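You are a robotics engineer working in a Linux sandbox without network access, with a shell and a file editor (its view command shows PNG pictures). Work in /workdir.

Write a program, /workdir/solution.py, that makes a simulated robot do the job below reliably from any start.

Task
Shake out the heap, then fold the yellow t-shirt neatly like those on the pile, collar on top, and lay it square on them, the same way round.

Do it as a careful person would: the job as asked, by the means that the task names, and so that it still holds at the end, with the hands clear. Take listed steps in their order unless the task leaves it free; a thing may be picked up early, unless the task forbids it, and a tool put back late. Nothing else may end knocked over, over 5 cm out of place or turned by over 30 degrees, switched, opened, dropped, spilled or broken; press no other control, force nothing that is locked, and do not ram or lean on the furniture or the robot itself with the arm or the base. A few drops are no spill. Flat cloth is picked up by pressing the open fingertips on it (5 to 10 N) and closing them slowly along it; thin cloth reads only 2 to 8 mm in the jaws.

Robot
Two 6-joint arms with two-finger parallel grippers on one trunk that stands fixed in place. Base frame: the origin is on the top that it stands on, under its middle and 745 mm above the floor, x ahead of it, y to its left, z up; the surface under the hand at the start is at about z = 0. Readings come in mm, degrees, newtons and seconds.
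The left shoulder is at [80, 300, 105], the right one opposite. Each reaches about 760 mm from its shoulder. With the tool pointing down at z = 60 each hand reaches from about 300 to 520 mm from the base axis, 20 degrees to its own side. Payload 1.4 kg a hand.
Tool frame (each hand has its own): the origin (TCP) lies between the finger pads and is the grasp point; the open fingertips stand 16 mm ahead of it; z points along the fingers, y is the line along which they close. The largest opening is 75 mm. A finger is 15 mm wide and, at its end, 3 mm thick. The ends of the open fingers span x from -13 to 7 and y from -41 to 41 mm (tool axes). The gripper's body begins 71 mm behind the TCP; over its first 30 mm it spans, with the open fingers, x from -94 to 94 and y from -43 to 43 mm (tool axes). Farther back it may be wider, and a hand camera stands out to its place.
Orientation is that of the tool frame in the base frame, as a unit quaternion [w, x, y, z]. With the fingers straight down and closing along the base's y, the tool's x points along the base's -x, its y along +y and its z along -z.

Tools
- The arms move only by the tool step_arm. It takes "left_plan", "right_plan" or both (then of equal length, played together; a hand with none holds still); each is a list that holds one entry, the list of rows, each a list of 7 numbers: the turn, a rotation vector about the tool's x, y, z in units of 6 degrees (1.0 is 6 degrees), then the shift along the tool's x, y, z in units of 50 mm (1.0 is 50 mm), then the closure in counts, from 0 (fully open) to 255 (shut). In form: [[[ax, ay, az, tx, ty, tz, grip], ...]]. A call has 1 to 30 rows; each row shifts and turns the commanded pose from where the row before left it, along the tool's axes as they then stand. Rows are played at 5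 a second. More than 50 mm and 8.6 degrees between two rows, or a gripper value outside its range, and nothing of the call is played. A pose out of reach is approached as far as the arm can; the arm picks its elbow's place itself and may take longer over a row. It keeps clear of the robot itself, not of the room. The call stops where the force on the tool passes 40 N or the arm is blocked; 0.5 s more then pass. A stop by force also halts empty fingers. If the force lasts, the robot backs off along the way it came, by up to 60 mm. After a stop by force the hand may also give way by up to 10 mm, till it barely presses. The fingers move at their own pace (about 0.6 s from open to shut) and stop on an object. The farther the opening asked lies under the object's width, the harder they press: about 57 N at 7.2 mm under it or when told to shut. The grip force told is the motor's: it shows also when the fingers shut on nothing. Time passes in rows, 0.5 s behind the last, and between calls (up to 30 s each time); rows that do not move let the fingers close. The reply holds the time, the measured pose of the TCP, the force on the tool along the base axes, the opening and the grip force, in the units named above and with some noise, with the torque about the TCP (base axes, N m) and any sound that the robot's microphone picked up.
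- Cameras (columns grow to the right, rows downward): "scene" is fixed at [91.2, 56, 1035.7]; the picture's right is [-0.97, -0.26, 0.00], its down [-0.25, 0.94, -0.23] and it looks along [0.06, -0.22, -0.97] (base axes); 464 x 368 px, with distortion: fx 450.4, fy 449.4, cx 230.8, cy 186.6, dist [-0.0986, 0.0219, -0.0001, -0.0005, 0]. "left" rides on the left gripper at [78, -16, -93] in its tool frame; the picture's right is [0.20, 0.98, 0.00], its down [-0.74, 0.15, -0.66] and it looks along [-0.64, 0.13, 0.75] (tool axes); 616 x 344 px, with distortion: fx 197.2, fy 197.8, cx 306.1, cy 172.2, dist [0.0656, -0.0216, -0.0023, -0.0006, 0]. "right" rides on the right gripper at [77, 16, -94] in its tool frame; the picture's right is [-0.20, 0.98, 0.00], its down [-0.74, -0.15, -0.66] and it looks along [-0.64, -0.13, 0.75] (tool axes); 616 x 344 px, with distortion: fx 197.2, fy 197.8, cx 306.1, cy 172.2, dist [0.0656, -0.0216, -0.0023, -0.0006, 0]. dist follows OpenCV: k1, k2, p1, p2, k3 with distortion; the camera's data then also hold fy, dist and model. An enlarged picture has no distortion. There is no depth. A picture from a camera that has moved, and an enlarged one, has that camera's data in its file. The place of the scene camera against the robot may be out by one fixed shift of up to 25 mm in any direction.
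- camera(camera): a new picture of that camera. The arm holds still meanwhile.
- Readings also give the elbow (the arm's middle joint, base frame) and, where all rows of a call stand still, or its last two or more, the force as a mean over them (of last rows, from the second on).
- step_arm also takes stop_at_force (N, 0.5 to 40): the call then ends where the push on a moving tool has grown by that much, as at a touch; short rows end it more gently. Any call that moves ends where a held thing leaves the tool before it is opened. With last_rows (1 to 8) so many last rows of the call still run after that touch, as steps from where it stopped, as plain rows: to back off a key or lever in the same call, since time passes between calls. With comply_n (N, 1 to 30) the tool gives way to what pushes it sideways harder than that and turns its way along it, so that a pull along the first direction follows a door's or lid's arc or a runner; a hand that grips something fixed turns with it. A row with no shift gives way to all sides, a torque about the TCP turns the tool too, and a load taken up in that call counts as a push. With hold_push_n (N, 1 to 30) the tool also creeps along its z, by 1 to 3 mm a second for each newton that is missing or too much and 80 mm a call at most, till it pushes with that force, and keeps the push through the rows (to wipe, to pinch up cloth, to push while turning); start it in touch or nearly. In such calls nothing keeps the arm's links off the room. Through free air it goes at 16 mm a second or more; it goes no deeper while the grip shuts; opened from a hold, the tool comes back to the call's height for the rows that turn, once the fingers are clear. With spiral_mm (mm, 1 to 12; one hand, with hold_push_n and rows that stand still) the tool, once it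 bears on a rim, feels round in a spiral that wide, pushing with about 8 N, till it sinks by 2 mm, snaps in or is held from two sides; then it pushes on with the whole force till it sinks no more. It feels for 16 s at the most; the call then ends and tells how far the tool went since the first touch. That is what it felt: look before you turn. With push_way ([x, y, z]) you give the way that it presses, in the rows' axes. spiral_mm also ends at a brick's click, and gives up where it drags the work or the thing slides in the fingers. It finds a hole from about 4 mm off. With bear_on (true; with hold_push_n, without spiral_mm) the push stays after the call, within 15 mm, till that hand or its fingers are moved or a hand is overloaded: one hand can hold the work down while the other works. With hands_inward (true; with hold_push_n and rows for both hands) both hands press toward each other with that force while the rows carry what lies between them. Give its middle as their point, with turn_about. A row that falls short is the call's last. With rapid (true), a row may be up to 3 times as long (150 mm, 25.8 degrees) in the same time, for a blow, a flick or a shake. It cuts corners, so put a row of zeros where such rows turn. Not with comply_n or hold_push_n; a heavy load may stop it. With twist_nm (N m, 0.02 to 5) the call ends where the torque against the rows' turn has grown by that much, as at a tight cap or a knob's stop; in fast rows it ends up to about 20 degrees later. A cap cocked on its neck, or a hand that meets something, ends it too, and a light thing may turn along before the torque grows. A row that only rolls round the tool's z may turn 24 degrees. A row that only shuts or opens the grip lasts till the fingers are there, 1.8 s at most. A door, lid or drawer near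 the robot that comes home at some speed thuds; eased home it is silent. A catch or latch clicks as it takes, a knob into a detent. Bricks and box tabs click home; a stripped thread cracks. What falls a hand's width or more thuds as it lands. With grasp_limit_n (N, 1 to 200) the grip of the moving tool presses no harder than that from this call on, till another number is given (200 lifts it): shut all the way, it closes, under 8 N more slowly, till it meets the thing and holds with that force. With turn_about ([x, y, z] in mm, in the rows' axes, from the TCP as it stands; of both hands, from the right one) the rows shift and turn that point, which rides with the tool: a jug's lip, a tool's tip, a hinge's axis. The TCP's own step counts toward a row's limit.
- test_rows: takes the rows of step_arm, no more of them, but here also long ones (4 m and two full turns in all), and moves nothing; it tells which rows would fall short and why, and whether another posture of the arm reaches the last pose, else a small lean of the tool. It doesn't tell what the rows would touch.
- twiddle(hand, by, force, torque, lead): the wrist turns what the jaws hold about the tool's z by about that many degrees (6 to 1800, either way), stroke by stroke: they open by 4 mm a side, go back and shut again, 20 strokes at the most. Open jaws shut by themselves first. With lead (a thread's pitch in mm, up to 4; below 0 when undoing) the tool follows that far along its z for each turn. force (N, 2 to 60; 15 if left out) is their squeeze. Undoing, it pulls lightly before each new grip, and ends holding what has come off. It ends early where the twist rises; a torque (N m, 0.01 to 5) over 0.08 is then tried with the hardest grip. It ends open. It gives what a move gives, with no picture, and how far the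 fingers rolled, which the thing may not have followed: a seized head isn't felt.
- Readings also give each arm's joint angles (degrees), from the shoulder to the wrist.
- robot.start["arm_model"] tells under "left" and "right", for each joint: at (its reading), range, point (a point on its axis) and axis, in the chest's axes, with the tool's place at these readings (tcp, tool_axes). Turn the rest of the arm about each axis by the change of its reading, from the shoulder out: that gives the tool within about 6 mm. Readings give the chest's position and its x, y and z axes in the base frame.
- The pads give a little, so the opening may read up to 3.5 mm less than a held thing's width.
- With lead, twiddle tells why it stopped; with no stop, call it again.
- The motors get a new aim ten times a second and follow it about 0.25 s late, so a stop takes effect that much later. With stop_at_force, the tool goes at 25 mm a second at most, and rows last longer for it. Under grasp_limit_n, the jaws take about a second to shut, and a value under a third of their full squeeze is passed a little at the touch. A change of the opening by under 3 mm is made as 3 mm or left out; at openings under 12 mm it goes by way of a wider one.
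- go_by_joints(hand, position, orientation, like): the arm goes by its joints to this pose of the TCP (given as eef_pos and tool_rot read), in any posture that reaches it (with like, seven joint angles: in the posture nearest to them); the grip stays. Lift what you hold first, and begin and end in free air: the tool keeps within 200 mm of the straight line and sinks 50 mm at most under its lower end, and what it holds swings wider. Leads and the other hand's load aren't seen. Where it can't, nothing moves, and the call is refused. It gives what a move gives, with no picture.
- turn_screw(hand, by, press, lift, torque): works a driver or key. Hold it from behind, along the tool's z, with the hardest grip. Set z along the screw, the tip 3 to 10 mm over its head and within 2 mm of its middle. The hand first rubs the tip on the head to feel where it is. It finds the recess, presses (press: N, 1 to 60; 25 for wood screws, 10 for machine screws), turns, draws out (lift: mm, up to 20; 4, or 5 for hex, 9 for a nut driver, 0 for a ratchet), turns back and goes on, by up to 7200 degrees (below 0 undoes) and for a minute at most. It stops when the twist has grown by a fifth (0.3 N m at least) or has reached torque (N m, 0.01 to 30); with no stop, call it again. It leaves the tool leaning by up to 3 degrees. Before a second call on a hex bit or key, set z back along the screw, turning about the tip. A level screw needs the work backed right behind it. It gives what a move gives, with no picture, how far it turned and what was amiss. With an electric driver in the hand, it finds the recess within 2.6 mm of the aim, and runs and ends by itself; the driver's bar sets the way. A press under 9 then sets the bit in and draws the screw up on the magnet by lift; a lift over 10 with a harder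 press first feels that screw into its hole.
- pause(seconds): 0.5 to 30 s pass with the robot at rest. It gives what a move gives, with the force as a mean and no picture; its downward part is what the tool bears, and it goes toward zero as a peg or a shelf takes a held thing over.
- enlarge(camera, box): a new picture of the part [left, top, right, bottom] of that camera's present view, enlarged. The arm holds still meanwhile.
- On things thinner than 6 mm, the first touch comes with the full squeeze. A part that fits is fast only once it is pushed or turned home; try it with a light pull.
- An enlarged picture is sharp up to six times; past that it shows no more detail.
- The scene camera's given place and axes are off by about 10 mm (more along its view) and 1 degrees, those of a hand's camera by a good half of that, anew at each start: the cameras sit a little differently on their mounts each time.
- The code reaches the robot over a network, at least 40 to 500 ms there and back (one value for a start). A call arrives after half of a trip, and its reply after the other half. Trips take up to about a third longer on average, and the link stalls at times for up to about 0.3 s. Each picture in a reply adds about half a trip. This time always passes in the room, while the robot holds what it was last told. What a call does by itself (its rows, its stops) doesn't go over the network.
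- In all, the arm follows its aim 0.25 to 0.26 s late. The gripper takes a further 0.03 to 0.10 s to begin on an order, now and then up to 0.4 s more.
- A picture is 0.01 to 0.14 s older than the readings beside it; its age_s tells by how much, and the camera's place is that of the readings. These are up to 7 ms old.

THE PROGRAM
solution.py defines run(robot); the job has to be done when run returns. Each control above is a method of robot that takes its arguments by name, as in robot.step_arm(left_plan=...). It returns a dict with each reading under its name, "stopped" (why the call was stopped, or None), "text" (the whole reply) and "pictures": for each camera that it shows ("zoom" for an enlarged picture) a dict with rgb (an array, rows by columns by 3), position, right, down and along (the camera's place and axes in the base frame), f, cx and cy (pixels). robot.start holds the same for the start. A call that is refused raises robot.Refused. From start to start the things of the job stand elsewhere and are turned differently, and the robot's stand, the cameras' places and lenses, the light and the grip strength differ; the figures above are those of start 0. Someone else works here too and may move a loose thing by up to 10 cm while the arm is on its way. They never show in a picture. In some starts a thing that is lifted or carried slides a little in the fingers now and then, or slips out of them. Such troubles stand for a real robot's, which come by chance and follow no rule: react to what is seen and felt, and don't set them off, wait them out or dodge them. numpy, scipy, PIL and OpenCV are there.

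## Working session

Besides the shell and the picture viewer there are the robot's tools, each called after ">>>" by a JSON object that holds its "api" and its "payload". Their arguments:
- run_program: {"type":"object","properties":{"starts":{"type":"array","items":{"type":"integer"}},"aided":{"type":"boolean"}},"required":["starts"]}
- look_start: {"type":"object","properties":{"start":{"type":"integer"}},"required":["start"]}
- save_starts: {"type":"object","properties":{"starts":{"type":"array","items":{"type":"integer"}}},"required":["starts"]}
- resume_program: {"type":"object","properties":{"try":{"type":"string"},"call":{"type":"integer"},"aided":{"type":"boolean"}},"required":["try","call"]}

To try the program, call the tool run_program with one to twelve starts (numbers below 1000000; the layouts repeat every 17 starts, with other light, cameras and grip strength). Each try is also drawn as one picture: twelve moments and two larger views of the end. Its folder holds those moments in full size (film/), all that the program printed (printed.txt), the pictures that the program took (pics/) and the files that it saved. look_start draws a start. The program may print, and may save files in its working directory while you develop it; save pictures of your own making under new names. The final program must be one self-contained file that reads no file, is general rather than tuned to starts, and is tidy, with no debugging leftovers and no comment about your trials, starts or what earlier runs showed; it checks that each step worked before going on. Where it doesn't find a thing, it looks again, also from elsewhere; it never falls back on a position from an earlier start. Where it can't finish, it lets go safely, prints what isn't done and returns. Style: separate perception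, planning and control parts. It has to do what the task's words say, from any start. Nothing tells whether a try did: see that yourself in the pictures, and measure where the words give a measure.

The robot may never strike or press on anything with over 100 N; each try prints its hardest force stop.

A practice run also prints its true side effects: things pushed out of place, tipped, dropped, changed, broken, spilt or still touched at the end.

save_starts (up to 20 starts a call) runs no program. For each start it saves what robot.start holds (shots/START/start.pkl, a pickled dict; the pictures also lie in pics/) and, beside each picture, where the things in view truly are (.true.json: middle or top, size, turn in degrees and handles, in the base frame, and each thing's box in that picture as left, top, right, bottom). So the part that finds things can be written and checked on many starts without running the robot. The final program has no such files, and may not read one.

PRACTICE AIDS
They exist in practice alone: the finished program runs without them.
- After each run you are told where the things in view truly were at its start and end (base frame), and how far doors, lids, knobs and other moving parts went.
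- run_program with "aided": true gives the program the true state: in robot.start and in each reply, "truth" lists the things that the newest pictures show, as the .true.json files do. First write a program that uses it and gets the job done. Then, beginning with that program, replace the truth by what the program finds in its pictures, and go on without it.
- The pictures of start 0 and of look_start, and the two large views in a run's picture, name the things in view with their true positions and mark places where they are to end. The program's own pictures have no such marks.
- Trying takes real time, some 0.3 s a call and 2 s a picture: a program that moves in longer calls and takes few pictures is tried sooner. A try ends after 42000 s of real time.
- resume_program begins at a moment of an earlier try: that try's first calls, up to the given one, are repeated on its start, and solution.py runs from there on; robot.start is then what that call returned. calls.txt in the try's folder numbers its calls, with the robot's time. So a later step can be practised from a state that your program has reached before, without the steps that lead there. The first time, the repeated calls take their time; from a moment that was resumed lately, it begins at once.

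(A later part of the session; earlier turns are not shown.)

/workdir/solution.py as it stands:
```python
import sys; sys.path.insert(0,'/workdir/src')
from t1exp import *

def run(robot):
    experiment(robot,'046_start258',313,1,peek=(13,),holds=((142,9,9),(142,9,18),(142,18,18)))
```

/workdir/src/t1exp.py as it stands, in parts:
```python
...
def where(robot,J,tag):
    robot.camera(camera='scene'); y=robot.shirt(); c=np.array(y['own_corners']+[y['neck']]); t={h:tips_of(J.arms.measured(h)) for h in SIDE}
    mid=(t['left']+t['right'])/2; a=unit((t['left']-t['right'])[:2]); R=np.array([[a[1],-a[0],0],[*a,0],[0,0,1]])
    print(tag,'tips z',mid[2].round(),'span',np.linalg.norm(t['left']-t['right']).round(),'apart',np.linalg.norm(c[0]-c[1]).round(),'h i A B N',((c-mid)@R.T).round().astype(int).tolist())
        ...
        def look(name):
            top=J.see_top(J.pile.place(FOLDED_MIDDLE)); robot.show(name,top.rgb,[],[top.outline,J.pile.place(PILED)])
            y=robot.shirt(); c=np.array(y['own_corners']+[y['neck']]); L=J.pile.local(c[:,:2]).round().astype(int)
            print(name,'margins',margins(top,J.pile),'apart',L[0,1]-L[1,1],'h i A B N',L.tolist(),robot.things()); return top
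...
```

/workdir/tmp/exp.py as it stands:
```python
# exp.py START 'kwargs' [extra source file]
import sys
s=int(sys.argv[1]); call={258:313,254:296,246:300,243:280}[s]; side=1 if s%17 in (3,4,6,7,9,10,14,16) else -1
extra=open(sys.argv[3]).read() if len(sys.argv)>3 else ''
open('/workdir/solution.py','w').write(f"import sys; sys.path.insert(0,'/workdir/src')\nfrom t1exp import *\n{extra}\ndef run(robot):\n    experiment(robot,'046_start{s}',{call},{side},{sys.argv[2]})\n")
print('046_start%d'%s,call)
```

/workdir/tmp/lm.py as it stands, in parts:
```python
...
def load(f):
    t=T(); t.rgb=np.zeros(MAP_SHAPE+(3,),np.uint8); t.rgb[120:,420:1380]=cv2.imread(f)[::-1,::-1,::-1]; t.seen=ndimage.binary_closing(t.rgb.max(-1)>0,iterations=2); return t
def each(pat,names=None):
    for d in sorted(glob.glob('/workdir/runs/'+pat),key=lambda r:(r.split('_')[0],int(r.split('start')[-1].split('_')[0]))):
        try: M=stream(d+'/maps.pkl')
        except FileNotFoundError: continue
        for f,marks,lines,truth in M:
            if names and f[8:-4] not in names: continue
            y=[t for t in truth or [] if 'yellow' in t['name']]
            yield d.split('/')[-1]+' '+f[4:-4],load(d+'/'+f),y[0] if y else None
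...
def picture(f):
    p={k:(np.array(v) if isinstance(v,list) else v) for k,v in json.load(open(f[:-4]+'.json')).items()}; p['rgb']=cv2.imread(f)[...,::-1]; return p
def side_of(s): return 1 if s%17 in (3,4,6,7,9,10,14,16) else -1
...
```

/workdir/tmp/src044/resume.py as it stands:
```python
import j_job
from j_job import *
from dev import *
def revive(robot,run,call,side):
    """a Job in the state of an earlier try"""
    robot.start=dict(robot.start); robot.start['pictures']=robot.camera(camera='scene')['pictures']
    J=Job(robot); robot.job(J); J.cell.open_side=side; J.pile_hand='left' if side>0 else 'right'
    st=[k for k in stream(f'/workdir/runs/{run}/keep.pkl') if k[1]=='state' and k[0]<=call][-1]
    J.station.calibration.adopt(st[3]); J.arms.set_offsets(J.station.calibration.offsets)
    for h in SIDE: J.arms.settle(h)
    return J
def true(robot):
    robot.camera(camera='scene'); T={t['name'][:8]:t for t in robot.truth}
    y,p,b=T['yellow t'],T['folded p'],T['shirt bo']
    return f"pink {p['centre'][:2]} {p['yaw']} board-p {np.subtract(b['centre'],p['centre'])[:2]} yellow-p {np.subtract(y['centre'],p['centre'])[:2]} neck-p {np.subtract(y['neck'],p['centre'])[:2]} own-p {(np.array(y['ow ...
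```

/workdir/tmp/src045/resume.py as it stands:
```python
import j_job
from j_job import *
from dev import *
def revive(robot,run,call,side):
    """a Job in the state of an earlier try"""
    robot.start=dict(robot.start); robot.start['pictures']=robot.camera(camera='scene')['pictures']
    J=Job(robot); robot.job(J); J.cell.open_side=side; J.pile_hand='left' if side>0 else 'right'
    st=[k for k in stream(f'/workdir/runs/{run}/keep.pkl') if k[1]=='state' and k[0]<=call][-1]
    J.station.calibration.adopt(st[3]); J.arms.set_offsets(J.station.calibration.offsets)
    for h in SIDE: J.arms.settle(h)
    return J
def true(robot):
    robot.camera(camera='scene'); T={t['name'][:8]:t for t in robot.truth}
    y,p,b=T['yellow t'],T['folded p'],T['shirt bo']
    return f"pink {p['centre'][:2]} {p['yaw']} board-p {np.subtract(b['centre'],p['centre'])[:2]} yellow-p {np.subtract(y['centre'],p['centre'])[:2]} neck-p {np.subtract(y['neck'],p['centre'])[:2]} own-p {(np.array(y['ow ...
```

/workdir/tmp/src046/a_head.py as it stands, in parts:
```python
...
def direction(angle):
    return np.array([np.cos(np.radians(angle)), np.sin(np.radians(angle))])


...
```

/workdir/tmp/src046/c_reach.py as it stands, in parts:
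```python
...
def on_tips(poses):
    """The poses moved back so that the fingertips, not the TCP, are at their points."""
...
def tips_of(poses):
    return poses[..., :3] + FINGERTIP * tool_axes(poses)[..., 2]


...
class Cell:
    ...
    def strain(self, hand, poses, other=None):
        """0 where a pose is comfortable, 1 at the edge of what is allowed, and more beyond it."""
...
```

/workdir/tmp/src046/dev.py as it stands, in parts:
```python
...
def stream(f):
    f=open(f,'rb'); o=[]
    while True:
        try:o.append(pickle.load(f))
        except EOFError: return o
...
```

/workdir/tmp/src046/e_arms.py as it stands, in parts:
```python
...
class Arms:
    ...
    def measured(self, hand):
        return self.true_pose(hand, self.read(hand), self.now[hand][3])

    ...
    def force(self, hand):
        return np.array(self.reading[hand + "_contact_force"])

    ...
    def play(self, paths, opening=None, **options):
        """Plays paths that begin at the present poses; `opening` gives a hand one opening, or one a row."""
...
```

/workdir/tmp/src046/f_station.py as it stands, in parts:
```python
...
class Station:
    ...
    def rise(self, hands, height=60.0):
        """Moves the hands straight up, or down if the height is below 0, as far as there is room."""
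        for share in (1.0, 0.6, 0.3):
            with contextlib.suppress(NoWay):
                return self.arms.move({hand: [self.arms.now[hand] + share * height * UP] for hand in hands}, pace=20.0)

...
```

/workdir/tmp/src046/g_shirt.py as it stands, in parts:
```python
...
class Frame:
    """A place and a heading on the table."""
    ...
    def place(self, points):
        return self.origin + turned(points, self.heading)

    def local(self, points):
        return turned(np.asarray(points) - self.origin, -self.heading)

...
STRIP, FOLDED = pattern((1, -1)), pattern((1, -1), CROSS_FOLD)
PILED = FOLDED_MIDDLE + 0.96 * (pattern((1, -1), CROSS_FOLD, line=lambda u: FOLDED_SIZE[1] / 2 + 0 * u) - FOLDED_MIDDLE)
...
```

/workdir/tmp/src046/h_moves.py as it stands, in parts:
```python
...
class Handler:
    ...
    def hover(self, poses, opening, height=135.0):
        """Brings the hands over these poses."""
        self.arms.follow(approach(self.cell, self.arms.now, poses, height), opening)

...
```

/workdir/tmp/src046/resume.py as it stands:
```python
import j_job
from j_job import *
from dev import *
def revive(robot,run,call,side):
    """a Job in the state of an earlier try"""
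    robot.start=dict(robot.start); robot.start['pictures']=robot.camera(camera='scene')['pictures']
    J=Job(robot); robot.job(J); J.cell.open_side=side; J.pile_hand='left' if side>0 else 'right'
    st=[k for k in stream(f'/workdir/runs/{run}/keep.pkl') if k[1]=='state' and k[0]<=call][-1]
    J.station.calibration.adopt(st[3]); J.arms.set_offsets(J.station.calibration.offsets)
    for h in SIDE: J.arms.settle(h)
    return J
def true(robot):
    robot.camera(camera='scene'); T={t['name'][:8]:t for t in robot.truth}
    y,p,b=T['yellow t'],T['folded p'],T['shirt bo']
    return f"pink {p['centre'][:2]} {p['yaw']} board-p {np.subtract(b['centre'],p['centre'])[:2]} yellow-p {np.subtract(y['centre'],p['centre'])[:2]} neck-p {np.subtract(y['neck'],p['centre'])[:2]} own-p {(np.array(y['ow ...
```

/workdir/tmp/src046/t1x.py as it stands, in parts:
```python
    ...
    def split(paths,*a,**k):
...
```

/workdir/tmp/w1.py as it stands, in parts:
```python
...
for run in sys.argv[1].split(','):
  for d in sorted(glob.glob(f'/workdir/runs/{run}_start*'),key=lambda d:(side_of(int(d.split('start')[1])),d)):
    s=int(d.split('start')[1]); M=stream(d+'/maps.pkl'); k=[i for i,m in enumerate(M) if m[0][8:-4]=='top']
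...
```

```bash
cd /workdir/tmp; cat > w2.py <<'E'
# w2.py RUNS : widths of strip / packet / top along u, with hem corners
from lm import *
import glob
def frame_of(line,shape):
    a,b=shape-shape.mean(0),line-line.mean(0); ang=np.degrees(np.arctan2((a[:,0]*b[:,1]-a[:,1]*b[:,0]).sum(),(a*b).sum())); return Frame(line.mean(0),ang,shape.mean(0))
out=[]
def edges(outline,F,us,m=1):
    L=F.local(outline)*[1,m]; r=[]
    for u in us:
        v=L[abs(L[:,0]-u)<6,1]; r.append((v.max(),v.min()) if len(v) else (np.nan,np.nan))
    return np.array(r)
for run in sys.argv[1].split(','):
  for d in sorted(glob.glob(f'/workdir/runs/{run}_start*'),key=lambda d:(side_of(int(d.split('start')[1])),d)):
    s=int(d.split('start')[1]); M=stream(d+'/maps.pkl'); k=[i for i,m in enumerate(M) if m[0][8:-4]=='top']
    if not k: continue
    M=M[:k[0]+1]; last=lambda *n:[m for m in M if m[0][8:-4] in n][-1]
    Y=lambda m:(lambda y:np.array(y['own_corners']+[y['neck']]))([t for t in m[3] if 'yellow' in t['name']][0])
    h,tp,st=last('half'),last('top'),last('side','tuck'); Fh=frame_of(h[2][1],FOLDED); Fp=frame_of(tp[2][1],PILED)
    f=lambda F,P,m:np.c_[F.local(P[:,:2])*[1,m],P[:,2]]
    S,P,T=f(Fh,Y(st),-1),f(Fh,Y(h),-1),f(Fp,Y(tp),1)
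    es,ep,et=edges(st[2][0],Fh,(35,120,210,300,380),-1),edges(h[2][0],Fh,(240,310,380),-1),edges(tp[2][0],Fp,(235,280,330,380))
    w=lambda e:(e[:,0]-e[:,1]).round()
    print(run,s,'RL'[side_of(s)>0],'strip',w(es),'packet',w(ep),'top',w(et),'top mid',et.mean(1).round(),'apart',*(int(A[0,1]-A[1,1]) for A in (S,P,T)))
    out.append((run,s,side_of(s),S,P,T,es,ep,et))
pickle.dump(out,open('w2.pkl','wb'))
E
python w2.py 037,038,040,042,044,045,046 | tail -36; python - <<'E'
import pickle,numpy as np
np.set_printoptions(precision=2,suppress=True)
D=pickle.load(open('/workdir/tmp/w2.pkl','rb'))
ap=lambda A:A[0,1]-A[1,1]; w=lambda e:e[:,0]-e[:,1]
X=np.array([[ap(S),ap(P),w(es)[2],w(ep)[0],w(es)[4],side>0] for _,_,side,S,P,T,es,ep,et in D],float); Y=np.array([[ap(T),w(et)[3],w(et)[2],w(et)[0]] for _,_,side,S,P,T,es,ep,et in D])
ok=np.isfinite(X).all(1)&np.isfinite(Y).all(1); X,Y=X[ok],Y[ok]; print(len(X),'means',X.mean(0),Y.mean(0),'sd',X.std(0),Y.std(0))
for cols in ((0,3,4,5),(1,3,4,5)):
  A=np.c_[X[:,cols]-X[:,cols].mean(0),np.ones(len(X))]
  for k,n in enumerate(('apart','w380','w330','w235')):
    b=np.linalg.lstsq(A,Y[:,k],rcond=None)[0]; r=Y[:,k]-A@b; print(cols,n,b,'se',np.sqrt(np.diag(np.linalg.inv(A.T@A)))*r.std(),'res',r.std().round(1))
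E
```

```text
044 221 R strip [145. 155. 173. 178. 159.] packet [175. 179. 173.] top [173. 182. 182. 181.] top mid [  5.  -8. -18. -18.] apart 3 25 55
044 222 R strip [141. 146. 163. 172. 173.] packet [167. 175. 179.] top [171. 178. 179. 185.] top mid [  5.  -1. -19. -22.] apart -15 21 50
044 223 R strip [134. 125. 149. 169. 181.] packet [157. 176. 182.] top [168. 172. 182. 185.] top mid [ 5. -2. -4. -5.] apart -9 -1 59
044 226 R strip [149. 162. 163. 161. 156.] packet [168. 171. 161.] top [164. 176. 188. 190.] top mid [  7.  -5. -19. -24.] apart 15 48 119
044 229 R strip [148. 151. 168. 170. 168.] packet [170. 177. 175.] top [162. 171. 177. 185.] top mid [ 5.  8. 10.  6.] apart -13 8 56
044 232 R strip [144. 160. 171. 174. 183.] packet [186. 175. 182.] top [177. 157. 176. 189.] top mid [  8.  -0. -12. -20.] apart 14 -15 40
044 224 L strip [154. 158. 159. 160. 170.] packet [173. 167. 168.] top [161. 172. 184. 195.] top mid [2. 9. 8. 8.] apart 19 20 106
044 225 L strip [146. 158. 161. 164. 165.] packet [171. 173. 171.] top [165. 201. 205. 208.] top mid [ 7. 15. 11.  9.] apart 0 33 128
044 227 L strip [156. 159. 166. 167. 174.] packet [173. 171. 175.] top [157. 171. 189. 196.] top mid [-6.  4. 11. 12.] apart 10 7 110
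044 228 L strip [154. 160. 161. 167. 169.] packet [170. 173. 175.] top [160. 172. 187. 202.] top mid [ 4.  8.  9. 11.] apart 15 39 119
044 230 L strip [151. 159. 160. 162. 172.] packet [170. 169. 175.] top [159. 152. 161. 163.] top mid [ 5.  5.  8. 13.] apart 12 43 53
044 231 L strip [142. 157. 160. 167. 166.] packet [167. 168. 171.] top [163. 177. 194. 206.] top mid [-5. -8. -4. -3.] apart 18 53 178
045 233 R strip [149. 145. 162. 161. 185.] packet [164. 165. 188.] top [169. 181. 202. 217.] top mid [  5.  -7. -16. -22.] apart 11 22 146
045 234 R strip [152. 155. 158. 156. 162.] packet [161. 161. 168.] top [157. 160. 172. 177.] top mid [9. 7. 2. 4.] apart 3 16 77
045 236 R strip [147. 151. 154. 151. 180.] packet [151. 163. 180.] top [156. 165. 177. 181.] top mid [  0.  -9. -18. -11.] apart -5 15 48
045 238 R strip [134. 150. 164. 166. 185.] packet [171. 172. 200.] top [166. 177. 197. 213.] top mid [  9.  -2. -12. -22.] apart -13 -11 103
045 239 R strip [149. 152. 170. 179. 170.] packet [172. 179. 175.] top [172. 185. 190. 203.] top mid [11.  4.  1. -7.] apart -9 10 93
045 240 R strip [153. 159. 164. 175. 129.] packet [162. 176. 177.] top [169. 178. 189. 178.] top mid [  2.  -6. -12.  -5.] apart 8 15 94
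045 235 L strip [152. 154. 155. 163. 184.] packet [165. 173. 184.] top [157. 161. 180. 210.] top mid [-6. -4. -2.  6.] apart 9 20 90
045 237 L strip [152. 158. 159. 160. 167.] packet [167. 170. 167.] top [162. 166. 181. 194.] top mid [-9. -1.  4.  3.] apart 14 20 83
045 241 L strip [150. 154. 156. 156. 153.] packet [170. 170. 163.] top [158. 164. 173. 178.] top mid [ -9. -12. -11.  -9.] apart 2 7 80
045 242 L strip [142. 153. 154. 156. 172.] packet [165. 166. 170.] top [160. 178. 192. 201.] top mid [-5.  1. -1. -3.] apart 44 47 138
045 244 L strip [152. 152. 155. 157. 162.] packet [170. 168. 167.] top [153. 157. 161. 181.] top mid [ -8. -10. -14. -19.] apart 3 5 40
045 245 L strip [162. 159. 160. 162.  48.] packet [173. 174.  92.] top [178. 157. 175. 191.] top mid [  0. -10.  -0.  -8.] apart 26 41 77
046 243 R strip [161. 157. 165. 175. 164.] packet [170. 180. 182.] top [175. 190. 205. 207.] top mid [ 3. -5. -9. -8.] apart 7 5 120
046 246 R strip [133. 139. 145. 154. 154.] packet [156. 160. 160.] top [164. 179. 200. 211.] top mid [  2.  -6. -12. -16.] apart -18 7 127
046 249 R strip [147. 157. 166. 170. 173.] packet [169. 167. 172.] top [164. 162. 176. 182.] top mid [ 3. -0. -2. -7.] apart 20 29 87
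046 250 R strip [157. 158. 152. 165. 170.] packet [165. 169. 173.] top [163. 165. 178. 187.] top mid [7. 8. 6. 3.] apart 8 3 95
046 251 R strip [151. 161. 166. 163. 173.] packet [172. 170. 176.] top [185. 158. 172. 180.] top mid [ 13.   3.  -7. -11.] apart 8 3 41
046 253 R strip [136. 143. 154. 155. 171.] packet [157. 162. 174.] top [160. 170. 179. 183.] top mid [ 3. -2. -3. -6.] apart 6 59 35
046 255 R strip [149. 159. 165. 169. 179.] packet [169. 170. 179.] top [166. 167. 181. 195.] top mid [ 4. -0. -2. -5.] apart -3 8 93
046 247 L strip [152. 161. 162. 169. 171.] packet [173. 173. 177.] top [191. 193. 196. 201.] top mid [ 3. -1. -1. -2.] apart 30 54 125
046 248 L strip [156. 152. 155. 159. 168.] packet [170. 177. 170.] top [158. 168. 193. 205.] top mid [-12.  -4.   6.   1.] apart 9 0 99
046 252 L strip [147. 154. 167. 173. 173.] packet [177. 174. 175.] top [165. 179. 206. 210.] top mid [-6. -3.  6.  3.] apart 40 59 162
046 254 L strip [145. 150. 158. 162. 166.] packet [166. 171. 166.] top [160. 174. 194. 205.] top mid [-17. -16. -13. -14.] apart 16 27 141
046 258 L strip [149. 155. 158. 160. 170.] packet [171. 173. 178.] top [165. 177. 188. 204.] top mid [-8. -7. -9. -4.] apart 30 42 157
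78 means [ 13.61  32.06 162.16 168.54 166.46   0.55] [104.32 194.57 187.54 163.72] sd [15.34 24.    7.49  7.43 22.37  0.5 ] [38.64 15.15 14.05  9.33]
(0, 3, 4, 5) apart [  0.95   0.73   0.24  22.49 104.32] se [0.26 0.47 0.16 8.02 3.44] res 30.4
(0, 3, 4, 5) w380 [  0.07   0.2    0.17  10.21 194.57] se [0.12 0.21 0.07 3.55 1.52] res 13.4
(0, 3, 4, 5) w330 [  0.14   0.26   0.14   5.03 187.54] se [0.11 0.2  0.07 3.43 1.47] res 13.0
(0, 3, 4, 5) w235 [  0.01   0.65  -0.03  -4.42 163.72] se [0.07 0.12 0.04 2.02 0.87] res 7.7
(1, 3, 4, 5) apart [  0.49   0.99   0.19  26.69 104.32] se [0.16 0.48 0.16 7.89 3.52] res 31.1
(1, 3, 4, 5) w380 [  0.01   0.22   0.16  11.07 194.57] se [0.07 0.21 0.07 3.42 1.52] res 13.5
(1, 3, 4, 5) w330 [  0.08   0.3    0.13   5.55 187.54] se [0.07 0.2  0.07 3.3  1.47] res 13.0
(1, 3, 4, 5) w235 [  0.02   0.66  -0.03  -4.74 163.72] se [0.04 0.12 0.04 1.94 0.87] res 7.6
```

```bash
cd /workdir/tmp; cat > tuck.txt <<'E'
def tuck(J,top,look):
    P=J.pile; L=P.local(top.outline); hand='right'; u=372.
    edge=L[abs(L[:,0]-u)<35,1].min(); print('edge',edge)
    spin=P.heading+90
    path=on_tips([[*P.place([u,v]),z,spin,*(45*direction(spin))] for v,z in ((edge-25,44),(edge-12,46),(edge,50),(-92,54),(-83,56),(-74,57),(-74,57),(-90,58),(-110,58),(edge-25,62))])
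    print('strain',J.cell.strain(hand,path))
    J.cell.pile=None
    J.handler.hover({hand:path[0]},{hand:56.},170.)
    J.arms.play({hand:np.linspace(J.arms.now[hand],path[0],4)})
    err=tips_of(path[0])-tips_of(J.arms.measured(hand)); print('err',err); path[:,2]+=err[2]
    J.arms.play({hand:path[:7]}); t=tips_of(J.arms.measured(hand)); print('in',P.local(t[:2]),t[2],J.arms.force(hand))
    cv2.imwrite('in.jpg',J.station.picture(hand)['rgb'][...,::-1])
    J.arms.play({hand:path[6:]})
    cv2.imwrite('out.jpg',J.station.picture(hand)['rgb'][...,::-1])
    J.station.rise([hand],100.); look('tucked')
E
python exp.py 258 'after=tuck' tuck.txt; cat > w3.py <<'E'
# w3.py dir... : tops of experiments
from lm import *
from t1exp import frame_of
ims=[]
for d in sys.argv[1:]:
    d=glob.glob(f'/workdir/runs/{d}_start*')[0]
    for f,_,lines,_ in stream(d+'/maps.pkl'):
        if f[8:-4] not in ('top','tucked'): continue
        t=load(d+'/'+f); F=frame_of(lines[1],PILED); sc=1.5
        U,W=np.meshgrid(np.arange(470,170,-1/sc),np.arange(135,-135,-1/sc),indexing='ij'); P=(F.place(np.stack([U,W],-1))-MAP_ORIGIN).astype(np.float32)
        im=cv2.remap(t.rgb[...,::-1].copy(),P[...,1],P[...,0],cv2.INTER_CUBIC); cv2.rectangle(im,(int(40.5*sc),int(33*sc)),(int(229.5*sc),int(262*sc)),(0,0,255),1); cv2.putText(im,d[14:17]+f[7:-4],(3,13),0,.5,(0,0,0),1); ims.append(im)
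cv2.imwrite('a.png',np.hstack(ims))
E
```

```text
046_start258 313
```

>>> {"api": "resume_program", "payload": {"try": "046_start258", "call": 313, "aided": true}}

```text
start 258: the program ran to its end; ended at 486 s after 30 calls; force stops 0; side effects: shirt board was pushed out of place; picture: runs/049_start258/film.png
truly, at the start (base frame, mm): yellow t-shirt middle [270.0, 39.0, 28.0], its own corners (two of the hem, then the upper outer ends) [[205.0, 37.0, 2.0], [259.0, -38.0, 2.0], [296.0, -54.0, 1.0], [203.0, 104.0, 1.0]], the middle of its top edge [372.0, 50.0, 2.0], 20% lying open; folded pink t-shirt middle [94.0, 536.0, 39.0], turned -92.0 degrees; folded green t-shirt middle [104.0, 537.0, 18.0], turned -95.0 degrees; shirt board middle [100.0, 540.0, 4.0], turned -93.0 degrees
truly, at the end (base frame, mm): yellow t-shirt middle [392.0, 125.0, 66.0], its own corners (two of the hem, then the upper outer ends) [[475.0, 207.0, 60.0], [500.0, 83.0, 57.0], [397.0, 128.0, 62.0], [472.0, 124.0, 68.0]], the middle of its top edge [493.0, 127.0, 54.0], 25% lying open; folded pink t-shirt middle [401.0, 131.0, 39.0], turned -78.0 degrees; folded green t-shirt middle [411.0, 144.0, 18.0], turned -81.0 degrees; shirt board middle [404.0, 138.0, 4.0], turned -79.0 degrees
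{'after': <function tuck at 0x7f8e8f63bb00>}
span 124.0
gaps [5.9, 6.7] rows 34
pinched tips z 4.0 span 110.0 apart 48.0 h i A B N [[-143, 13, 11], [-154, -33, 11], [-58, 9, 18], [-109, -27, 1], [-150, -15, -2]]
top margins [  0.2   6.1 -18.7  -1.3] apart 126 h i A B N [[410, 64], [408, -62], [318, 2], [390, -18], [411, -19]] [('t-s', 392.0, 125.0, 95.0), ('pin', 401.0, 131.0, -78.0), ('gre', 411.0, 144.0, -81.0), ('oar', 404.0, 138.0, -79.0)]
edge -103.22759441970143
strain [0. 0. 0. 0. 0. 0. 0. 0. 0. 0.]
err [ 1.4 -2.2 -2.3]
in [371.6 -73.1] 56.49722610268873 [2.6 1.5 1. ]
tucked margins [  0.    1.8 -17.9  -1.3] apart 127 h i A B N [[410, 64], [410, -63], [318, 2], [390, -17], [412, -18]] [('t-s', 392.0, 125.0, 93.0), ('pin', 401.0, 131.0, -78.0), ('gre', 411.0, 144.0, -81.0), ('oar', 404.0, 138.0, -79.0)]
```

```bash
cd /workdir/tmp; python w3.py 047 048 049; python - <<'E'
import cv2,numpy as np
a=cv2.imread('/workdir/tmp/a.png'); b=np.hstack([cv2.imread(f'/workdir/runs/049_start258/{n}.jpg') for n in ('in','out')])
cv2.imwrite('/workdir/tmp/a.png',np.vstack([a,np.pad(b,((0,0),(0,a.shape[1]-b.shape[1]),(0,0)))]))
E
```

```text
(no output)
```

View /workdir/tmp/a.png

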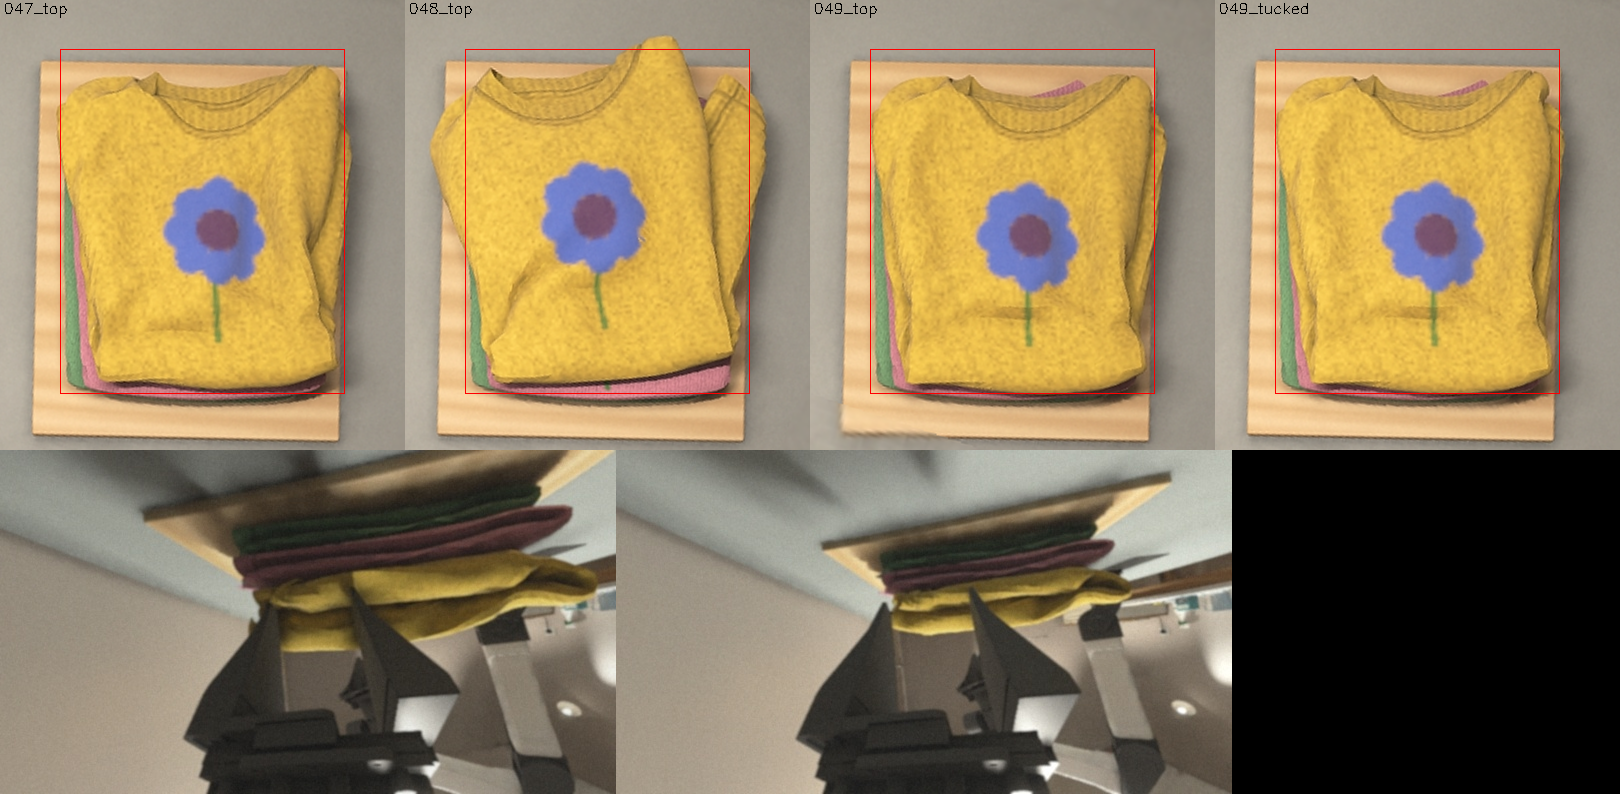

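```bash
cd /workdir/tmp; cat > tuck.txt <<'E'
def poke(J,top,look,hand,side,u,deep,z,tilt,opening,flat=False):
    P=J.pile; L=P.local(top.outline)*[1,side]
    edge=L[abs(L[:,0]-u)<35,1].max(); print('edge',side,edge)
    spin=P.heading-90*side; lean=tilt*direction(spin)
    if flat: spin=P.heading
    path=on_tips([[*P.place([u,side*v]),h,spin,*lean] for v,h in ((edge+25,z-13),(edge+12,z-11),(edge,z-7),(92,z-3),((92+deep)/2,z-1),(deep,z),(deep,z),(deep+15,z+1),(105,z+1),(edge+25,z+5))])
    print('strain',J.cell.strain(hand,path))
    J.cell.pile=None
    J.handler.hover({hand:path[0]},{hand:opening},170.)
    J.arms.play({hand:np.linspace(J.arms.now[hand],path[0],4)})
    err=tips_of(path[0])-tips_of(J.arms.measured(hand)); print('err',err); path[:,2]+=err[2]
    J.arms.play({hand:path[:7]}); t=tips_of(J.arms.measured(hand)); print('in',P.local(t[:2]),t[2],J.arms.force(hand))
    cv2.imwrite(f'in{hand}{int(flat)}.jpg',J.station.picture(hand)['rgb'][...,::-1])
    J.arms.play({hand:path[6:]})
    J.station.rise([hand],100.); return look('tucked')
def tuck(J,top,look):
    top=poke(J,top,look,'right',-1,380.,60,57,45,45.)
    top=poke(J,top,look,'left',1,370.,72,58,20,45.)
    top=poke(J,top,look,'right',-1,385.,62,57,30,SHUT,True)
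E
python exp.py 258 'after=tuck,holds=((142,9,9),(142,9,18),(142,18,18))' tuck.txt
```

```text
046_start258 313
```

>>> {"api": "resume_program", "payload": {"try": "046_start258", "call": 313, "aided": true}}

```text
start 258: the program ran to its end; ended at 522 s after 63 calls; force stops 0; side effects: shirt board was pushed out of place; picture: runs/050_start258/film.png
truly, at the start (base frame, mm): yellow t-shirt middle [270.0, 39.0, 28.0], its own corners (two of the hem, then the upper outer ends) [[205.0, 37.0, 2.0], [259.0, -38.0, 2.0], [296.0, -54.0, 1.0], [203.0, 104.0, 1.0]], the middle of its top edge [372.0, 50.0, 2.0], 20% lying open; folded pink t-shirt middle [94.0, 536.0, 39.0], turned -92.0 degrees; folded green t-shirt middle [104.0, 537.0, 18.0], turned -95.0 degrees; shirt board middle [100.0, 540.0, 4.0], turned -93.0 degrees
truly, at the end (base frame, mm): yellow t-shirt middle [403.0, 135.0, 65.0], its own corners (two of the hem, then the upper outer ends) [[466.0, 204.0, 57.0], [506.0, 67.0, 59.0], [409.0, 143.0, 54.0], [483.0, 142.0, 69.0]], the middle of its top edge [509.0, 165.0, 51.0], 28% lying open; folded pink t-shirt middle [401.0, 131.0, 39.0], turned -78.0 degrees; folded green t-shirt middle [411.0, 144.0, 18.0], turned -81.0 degrees; shirt board middle [404.0, 138.0, 4.0], turned -79.0 degrees
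{'after': <function tuck at 0x7ff050c3fc40>, 'holds': ((142, 9, 9), (142, 9, 18), (142, 18, 18))}
span 142.0
gaps [5.2, 3.3] rows 32
pinched tips z 2.0 span 125.0 apart 56.0 h i A B N [[-143, 9, 15], [-147, -47, 13], [-55, 5, 20], [-105, -37, 3], [-147, -28, 0]]
top margins [-11.8  12.3   7.7  19.1] apart 171 h i A B N [[399, 74], [413, -97], [333, 15], [406, 4], [435, 21]] [('t-s', 403.0, 138.0, 90.0), ('pin', 401.0, 131.0, -78.0), ('gre', 411.0, 144.0, -81.0), ('oar', 404.0, 138.0, -79.0)]
edge -1 108.52012105040397
strain [0.  0.  0.  0.  0.  0.3 0.3 0.  0.  0. ]
err [ 1.1  0.6 -0.6]
in [378.9 -59.7] 62.34537792164619 [-3.5 -1.4 -1.3]
tucked margins [-10.8   8.    7.3  19.1] apart 154 h i A B N [[399, 74], [413, -80], [333, 15], [406, 3], [435, 22]] [('t-s', 403.0, 139.0, 90.0), ('pin', 401.0, 131.0, -78.0), ('gre', 411.0, 144.0, -81.0), ('oar', 404.0, 138.0, -79.0)]
edge 1 117.4009021724388
strain [0. 0. 0. 0. 0. 0. 0. 0. 0. 0.]
err [1.2 0.5 0.2]
in [370.5  72.2] 60.31157494062826 [-2.1  1.1 -0.6]
tucked margins [-11.4   8.4   7.5   7.9] apart 142 h i A B N [[400, 62], [413, -80], [332, 14], [405, -2], [435, 16]] [('t-s', 403.0, 135.0, 95.0), ('pin', 401.0, 131.0, -78.0), ('gre', 411.0, 144.0, -81.0), ('oar', 404.0, 138.0, -79.0)]
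edge -1 104.61444037949384
strain [3.8 4.1 4.4 4.8 5.3 5.7 5.7 5.3 4.7 4.4]
err [  0.6  -1.  -30.2]
Traceback (most recent call last):
  File "/workdir/src/t1exp.py", line 62, in experiment
    if 'after' in E: E['after'](J,top,look)
                     ~~~~~~~~~~^^^^^^^^^^^^
  File "solution.py", line 21, in tuck
    top=poke(J,top,look,'right',-1,385.,62,57,30,SHUT,True)
  File "solution.py", line 14, in poke
    J.arms.play({hand:path[:7]}); t=tips_of(J.arms.measured(hand)); print('in',P.local(t[:2]),t[2],J.arms.force(hand))
    ~~~~~~~~~~~^^^^^^^^^^^^^^^^^
  File "/workdir/src/t1exp.py", line 53, in played
    return play(paths,*a,**k)
  File "/workdir/src/e_arms.py", line 72, in play
    raise (Bumped if "force" in trouble or "blocked" in trouble else Setback)(trouble)
a_head.Setback: right hand out of reach, approached as far as the arm can: row 1 (row 1: the arm can't take that pose from this posture; short by 62.0 mm and 5.0 degrees)
```

```bash
cd /workdir/tmp; python w3.py 050; python - <<'E'
import cv2,numpy as np,glob
a=cv2.imread('/workdir/tmp/a.png'); b=np.hstack([cv2.resize(cv2.imread(f),None,fx=.85,fy=.85) for f in sorted(glob.glob('/workdir/runs/050_start258/in*.jpg'))]); w=max(a.shape[1],b.shape[1])
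cv2.imwrite('/workdir/tmp/a.png',np.vstack([np.pad(i,((0,0),(0,w-i.shape[1]),(0,0))) for i in (a,b)]))
E
```

```text
(no output)
```

View /workdir/tmp/a.png

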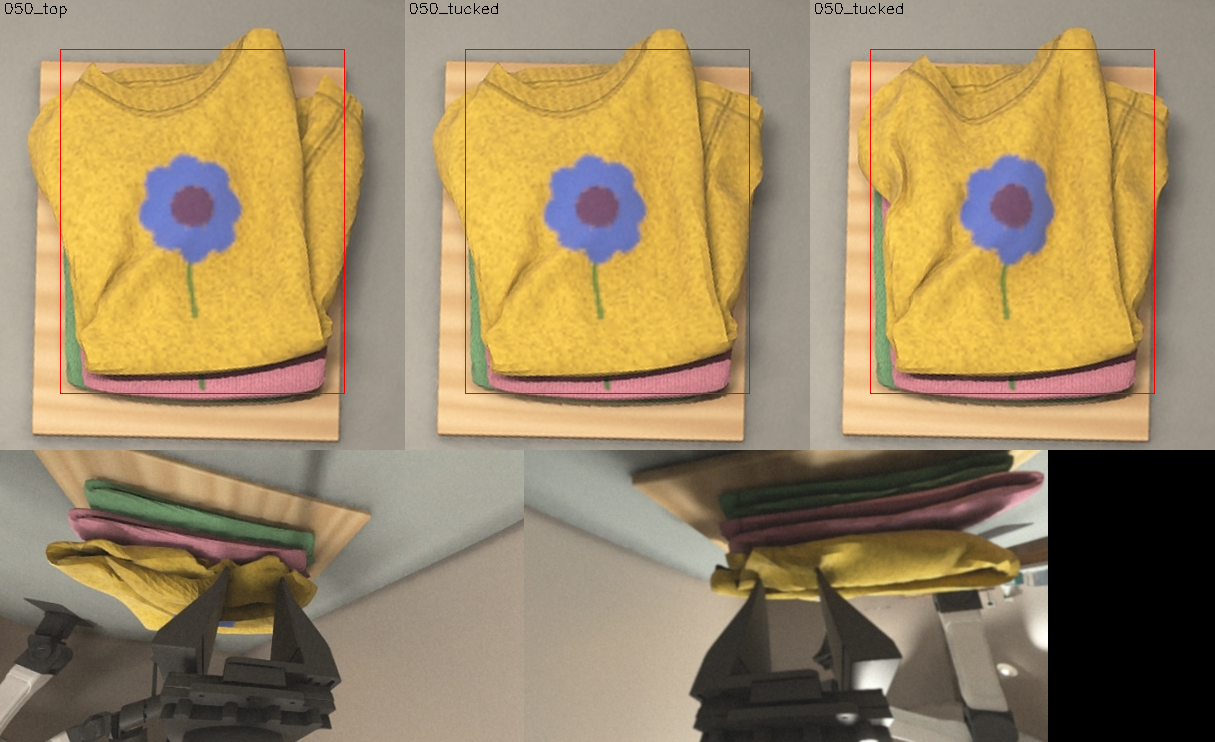

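```bash
cd /workdir/src; sed -n 40,147p g_shirt.py; cat ../tmp/ed.py; cat ../tmp/drybuilt.py
```

```text
    mask[:, :int(start) + 10] = mask[:, int(end) + 11:] = 0
    for side in sides:
        mask[(np.arange(500)[:, None] - 250) * side > line(np.arange(460) - 10)] = 0
    return cv2.findContours(mask, cv2.RETR_EXTERNAL, cv2.CHAIN_APPROX_NONE)[0][0][::8, 0] - [10.0, 250.0]


STRIP, FOLDED = pattern((1, -1)), pattern((1, -1), CROSS_FOLD)
PILED = FOLDED_MIDDLE + 0.96 * (pattern((1, -1), CROSS_FOLD, line=lambda u: FOLDED_SIZE[1] / 2 + 0 * u) - FOLDED_MIDDLE)
SKIRT = pattern()[pattern()[:, 0] < 220]


def match(patch, points, guess, shift=80, turn=25, pivot=None):
    """The frame near `guess` that lays a pattern's points on the outline, and the share of them that lie on it."""
    middle = points.mean(0) if pivot is None else pivot
    steps = np.arange(-shift, shift + 1, 10.0)
    places = guess.place(middle) + np.stack(np.meshgrid(steps, steps), -1).reshape(-1, 2)
    trials = []
    for heading in guess.heading + np.arange(-turn, turn + 1, 5.0):
        laid = places[:, None] + turned(points - middle, heading)
        score = np.where(lookup(patch.seen, laid), np.exp(-(lookup(patch.inside, laid) / 12)**2), 0.5).mean(1)
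        trials.append((score.max(), *places[score.argmax()], heading))

    def misses(values):
        cells = Frame(values[:2], values[2], middle).place(shown) - MAP_ORIGIN
        return ndimage.map_coordinates(patch.inside, cells.T, float, order=1, mode="nearest")

    values = np.array(max(trials)[1:])
    shown = points[lookup(patch.seen, Frame(values[:2], values[2], middle).place(points))]
    if len(shown) < len(points) / 4:
        return guess, 0.0
    values = least_squares(misses, values, loss="cauchy", f_scale=6.0, x_scale=[3.0, 3.0, 1.0]).x
    return Frame(values[:2], wrap(values[2]), middle), float((abs(misses(values)) < 10).mean())


def has_seam(cloth, frame):
    """Whether a darker line runs along the edge that the frame takes for the hem."""
    edge = np.array([cloth.edge(frame.place([0, v]), frame.way([-1, 0]), 3.0, 25.0) for v in range(-130, 131, 10)])
    points = edge[:, None, None] + turned(np.stack(np.meshgrid(range(2, 32), range(-4, 5, 2)), -1), frame.heading)
    green = cv2.GaussianBlur(cloth.rgb[..., 1].astype(np.float32), (0, 0), 0.8)
    shade = ndimage.map_coordinates(green, np.moveaxis(points - MAP_ORIGIN, -1, 0), order=1).mean(1)
    dips = np.minimum(shade[:, :-8], shade[:, 8:]) / np.maximum(shade[:, 4:-4], 1) - 1
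    return np.median(ndimage.maximum_filter1d(dips, 3, axis=1), 0).max() > 0.04


def is_creased(cloth, frame):
    """Whether deep creases run over the lower half of a spread shirt, as when its two layers are shifted against each other."""
    points = frame.place(np.stack(np.meshgrid(range(10, 200), range(-145, 146)), -1)) - MAP_ORIGIN
    shade = np.log(ndimage.map_coordinates(cloth.rgb[..., 1], np.moveaxis(points, -1, 0), float, order=1) + 1)
    return (cv2.GaussianBlur(shade, (0, 0), 2.0) - cv2.GaussianBlur(shade, (0, 0), 8.0))[10:-10, 35:-10].std() > 0.039


def find_skirt(cloth, guess):
    """The frame of a shirt whose hem and lower flanks lie flat, or None."""
    found = [match(cloth, SKIRT, guess, 40, 10)]
    found += [match(cloth, SKIRT, Frame(cloth.centre, heading, SKIRT.mean(0)), 180, 45) for heading in range(0, 360, 90)]
    found = [(frame, fit) for frame, fit in found if fit > 0.7 and lookup(cloth.inside, frame.place(SKIRT.mean(0))) > 40]
    return max(found, key=lambda one: one[1] + 0.35 * has_seam(cloth, one[0]))[0] if found else None


def without_fold(side):
    """The part of the outline that stays where it is when that side is folded in."""
    points = pattern([side])
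    return points[points[:, 1] * side < fold_line(points[:, 0]) - 8]


def without_corner(points, side):
    return points[(points[:, 0] > 180) | (points[:, 1] * side < 0)]


def lies_spread(cloth, frame, side):
    """Whether the hem's corner and the sleeve on that side, and the collar on the other, lie spread out, as far as they are seen."""
    points = frame.place(np.array([(22, HALF_WIDTH - 27), (80, HALF_WIDTH - 21), (305, 190), (416, -48)]) * [1, side])
    return ((lookup(cloth.inside, points) > 0) | ~lookup(cloth.seen, points)).all()


def flat_edge(cloth, frame):
    """Points on the outline of the shirt's lower part, which lies flat, and the outward directions there."""
    outline = ndimage.gaussian_filter1d(cloth.outline, 2, axis=0, mode="wrap")
    (u, v), chosen = frame.local(outline).T, ndimage.minimum_filter1d(lookup(cloth.seen, outline), 20, mode="wrap")
    hem, flank = (abs(u) < 15) & (abs(v) < HALF_WIDTH - 15), (abs(abs(v) - HALF_WIDTH) < 12) & (u > 15) & (u < 160)
    chosen = np.flatnonzero(chosen & (hem | flank))[::6]
    outward = turned(np.where(hem[:, None], [-1, 0], np.sign(v)[:, None] * [0, 1]), frame.heading)
    return at_height(outline[chosen], EDGE_HEIGHT), at_height(outward[chosen], 0.0)


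def patch_in(view, colour, z):
    """The area and the middle of the patch of that colour, taken to lie at height z."""
    try:
        top = Cloth([TableMap([view], z)], colour)
    except Setback:
        return 0.0, None
    return top.area, top.centre


def folded_frame(top, guess=None):
    """The frame of a folded shirt that lies face up, by its outline and its print or a guess, and how well it fits."""
    if top.flower is not None:
        return match(top, PILED, Frame(top.flower, 0.0, FLOWER), 10, 180, FLOWER)
    if guess is None:
        raise Setback("the print of the folded shirt does not show")
    return match(top, PILED, Frame(top.centre, guess.heading, FOLDED_MIDDLE), 20, 30)


def margins(top, pile):
    """By how much a shirt reaches beyond the pile's fold, first flank, collar and second flank; slivers do not count."""
    core = pile.local(np.argwhere(top.inside >= min(10, top.inside.max())) + MAP_ORIGIN)
    low, high = np.percentile(core, [0.3, 99.7], axis=0) - FOLDED_MIDDLE
    return np.r_[-low, high] + 10 - np.tile(FOLDED_SIZE / 2, 2)
def sub(f,a,b):
    f='/workdir/src/'+f+'.py'; s=open(f).read(); assert s.count(a)==1,(f,a,s.count(a)); open(f,'w').write(s.replace(a,b))
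def part(f,a,b,new):
    f='/workdir/src/'+f+'.py'; s=open(f).read(); i=s.index(a); j=s.index(b,i) if b else len(s); open(f,'w').write(s[:i]+new+s[j:])
# drybuilt.py FILE starts : dry run of a merged (dev or tidy) build with made-up looks
import sys,os,time,importlib.util,inspect
sys.path[:0]=['/workdir/tmp','/workdir/src']
import fake,dev,lm
sp=importlib.util.spec_from_file_location('sol',sys.argv[1]);m=importlib.util.module_from_spec(sp);sp.loader.exec_module(m)
for k in ('j_job','f_station'): sys.modules[k]=m
tidy=not hasattr(m,'run_job')
if tidy:
    init=m.Job.__init__
    def hook(J,robot):
        init(J,robot); dev.dry(J)
        for k,name in dict(hang_by_tips='cuff',hang_by_hem='hem',hang_by_flank='flank',fold_sides='side').items():
            def wrap(f=getattr(J,k),name=name):
                def g(*a): robot.name=name; return f(*a)
                return g
            setattr(J,k,wrap())
    m.Job.__init__=hook; run=dev.guarded(m.run)
else: m.dry=dev.dry; run=m.run
for n in map(int,sys.argv[2:]):
    d=f'/workdir/tmp/f_start{n}';os.system('rm -rf '+d);os.makedirs(d);os.chdir(d);f=fake.Fake(n);t=time.time()
    so=sys.stdout;sys.stdout=open('out.txt','w');run(f);sys.stdout.close();sys.stdout=so
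    L=open('log.txt').read(); print(n,'sim',f.r['time_s'],'cpu',round(time.time()-t,1),open('out.txt').read().strip(),[l.strip()[:110] for l in L.strip().split('\n') if 'File "' in l or 'Error' in l or 'etback' in l])
```

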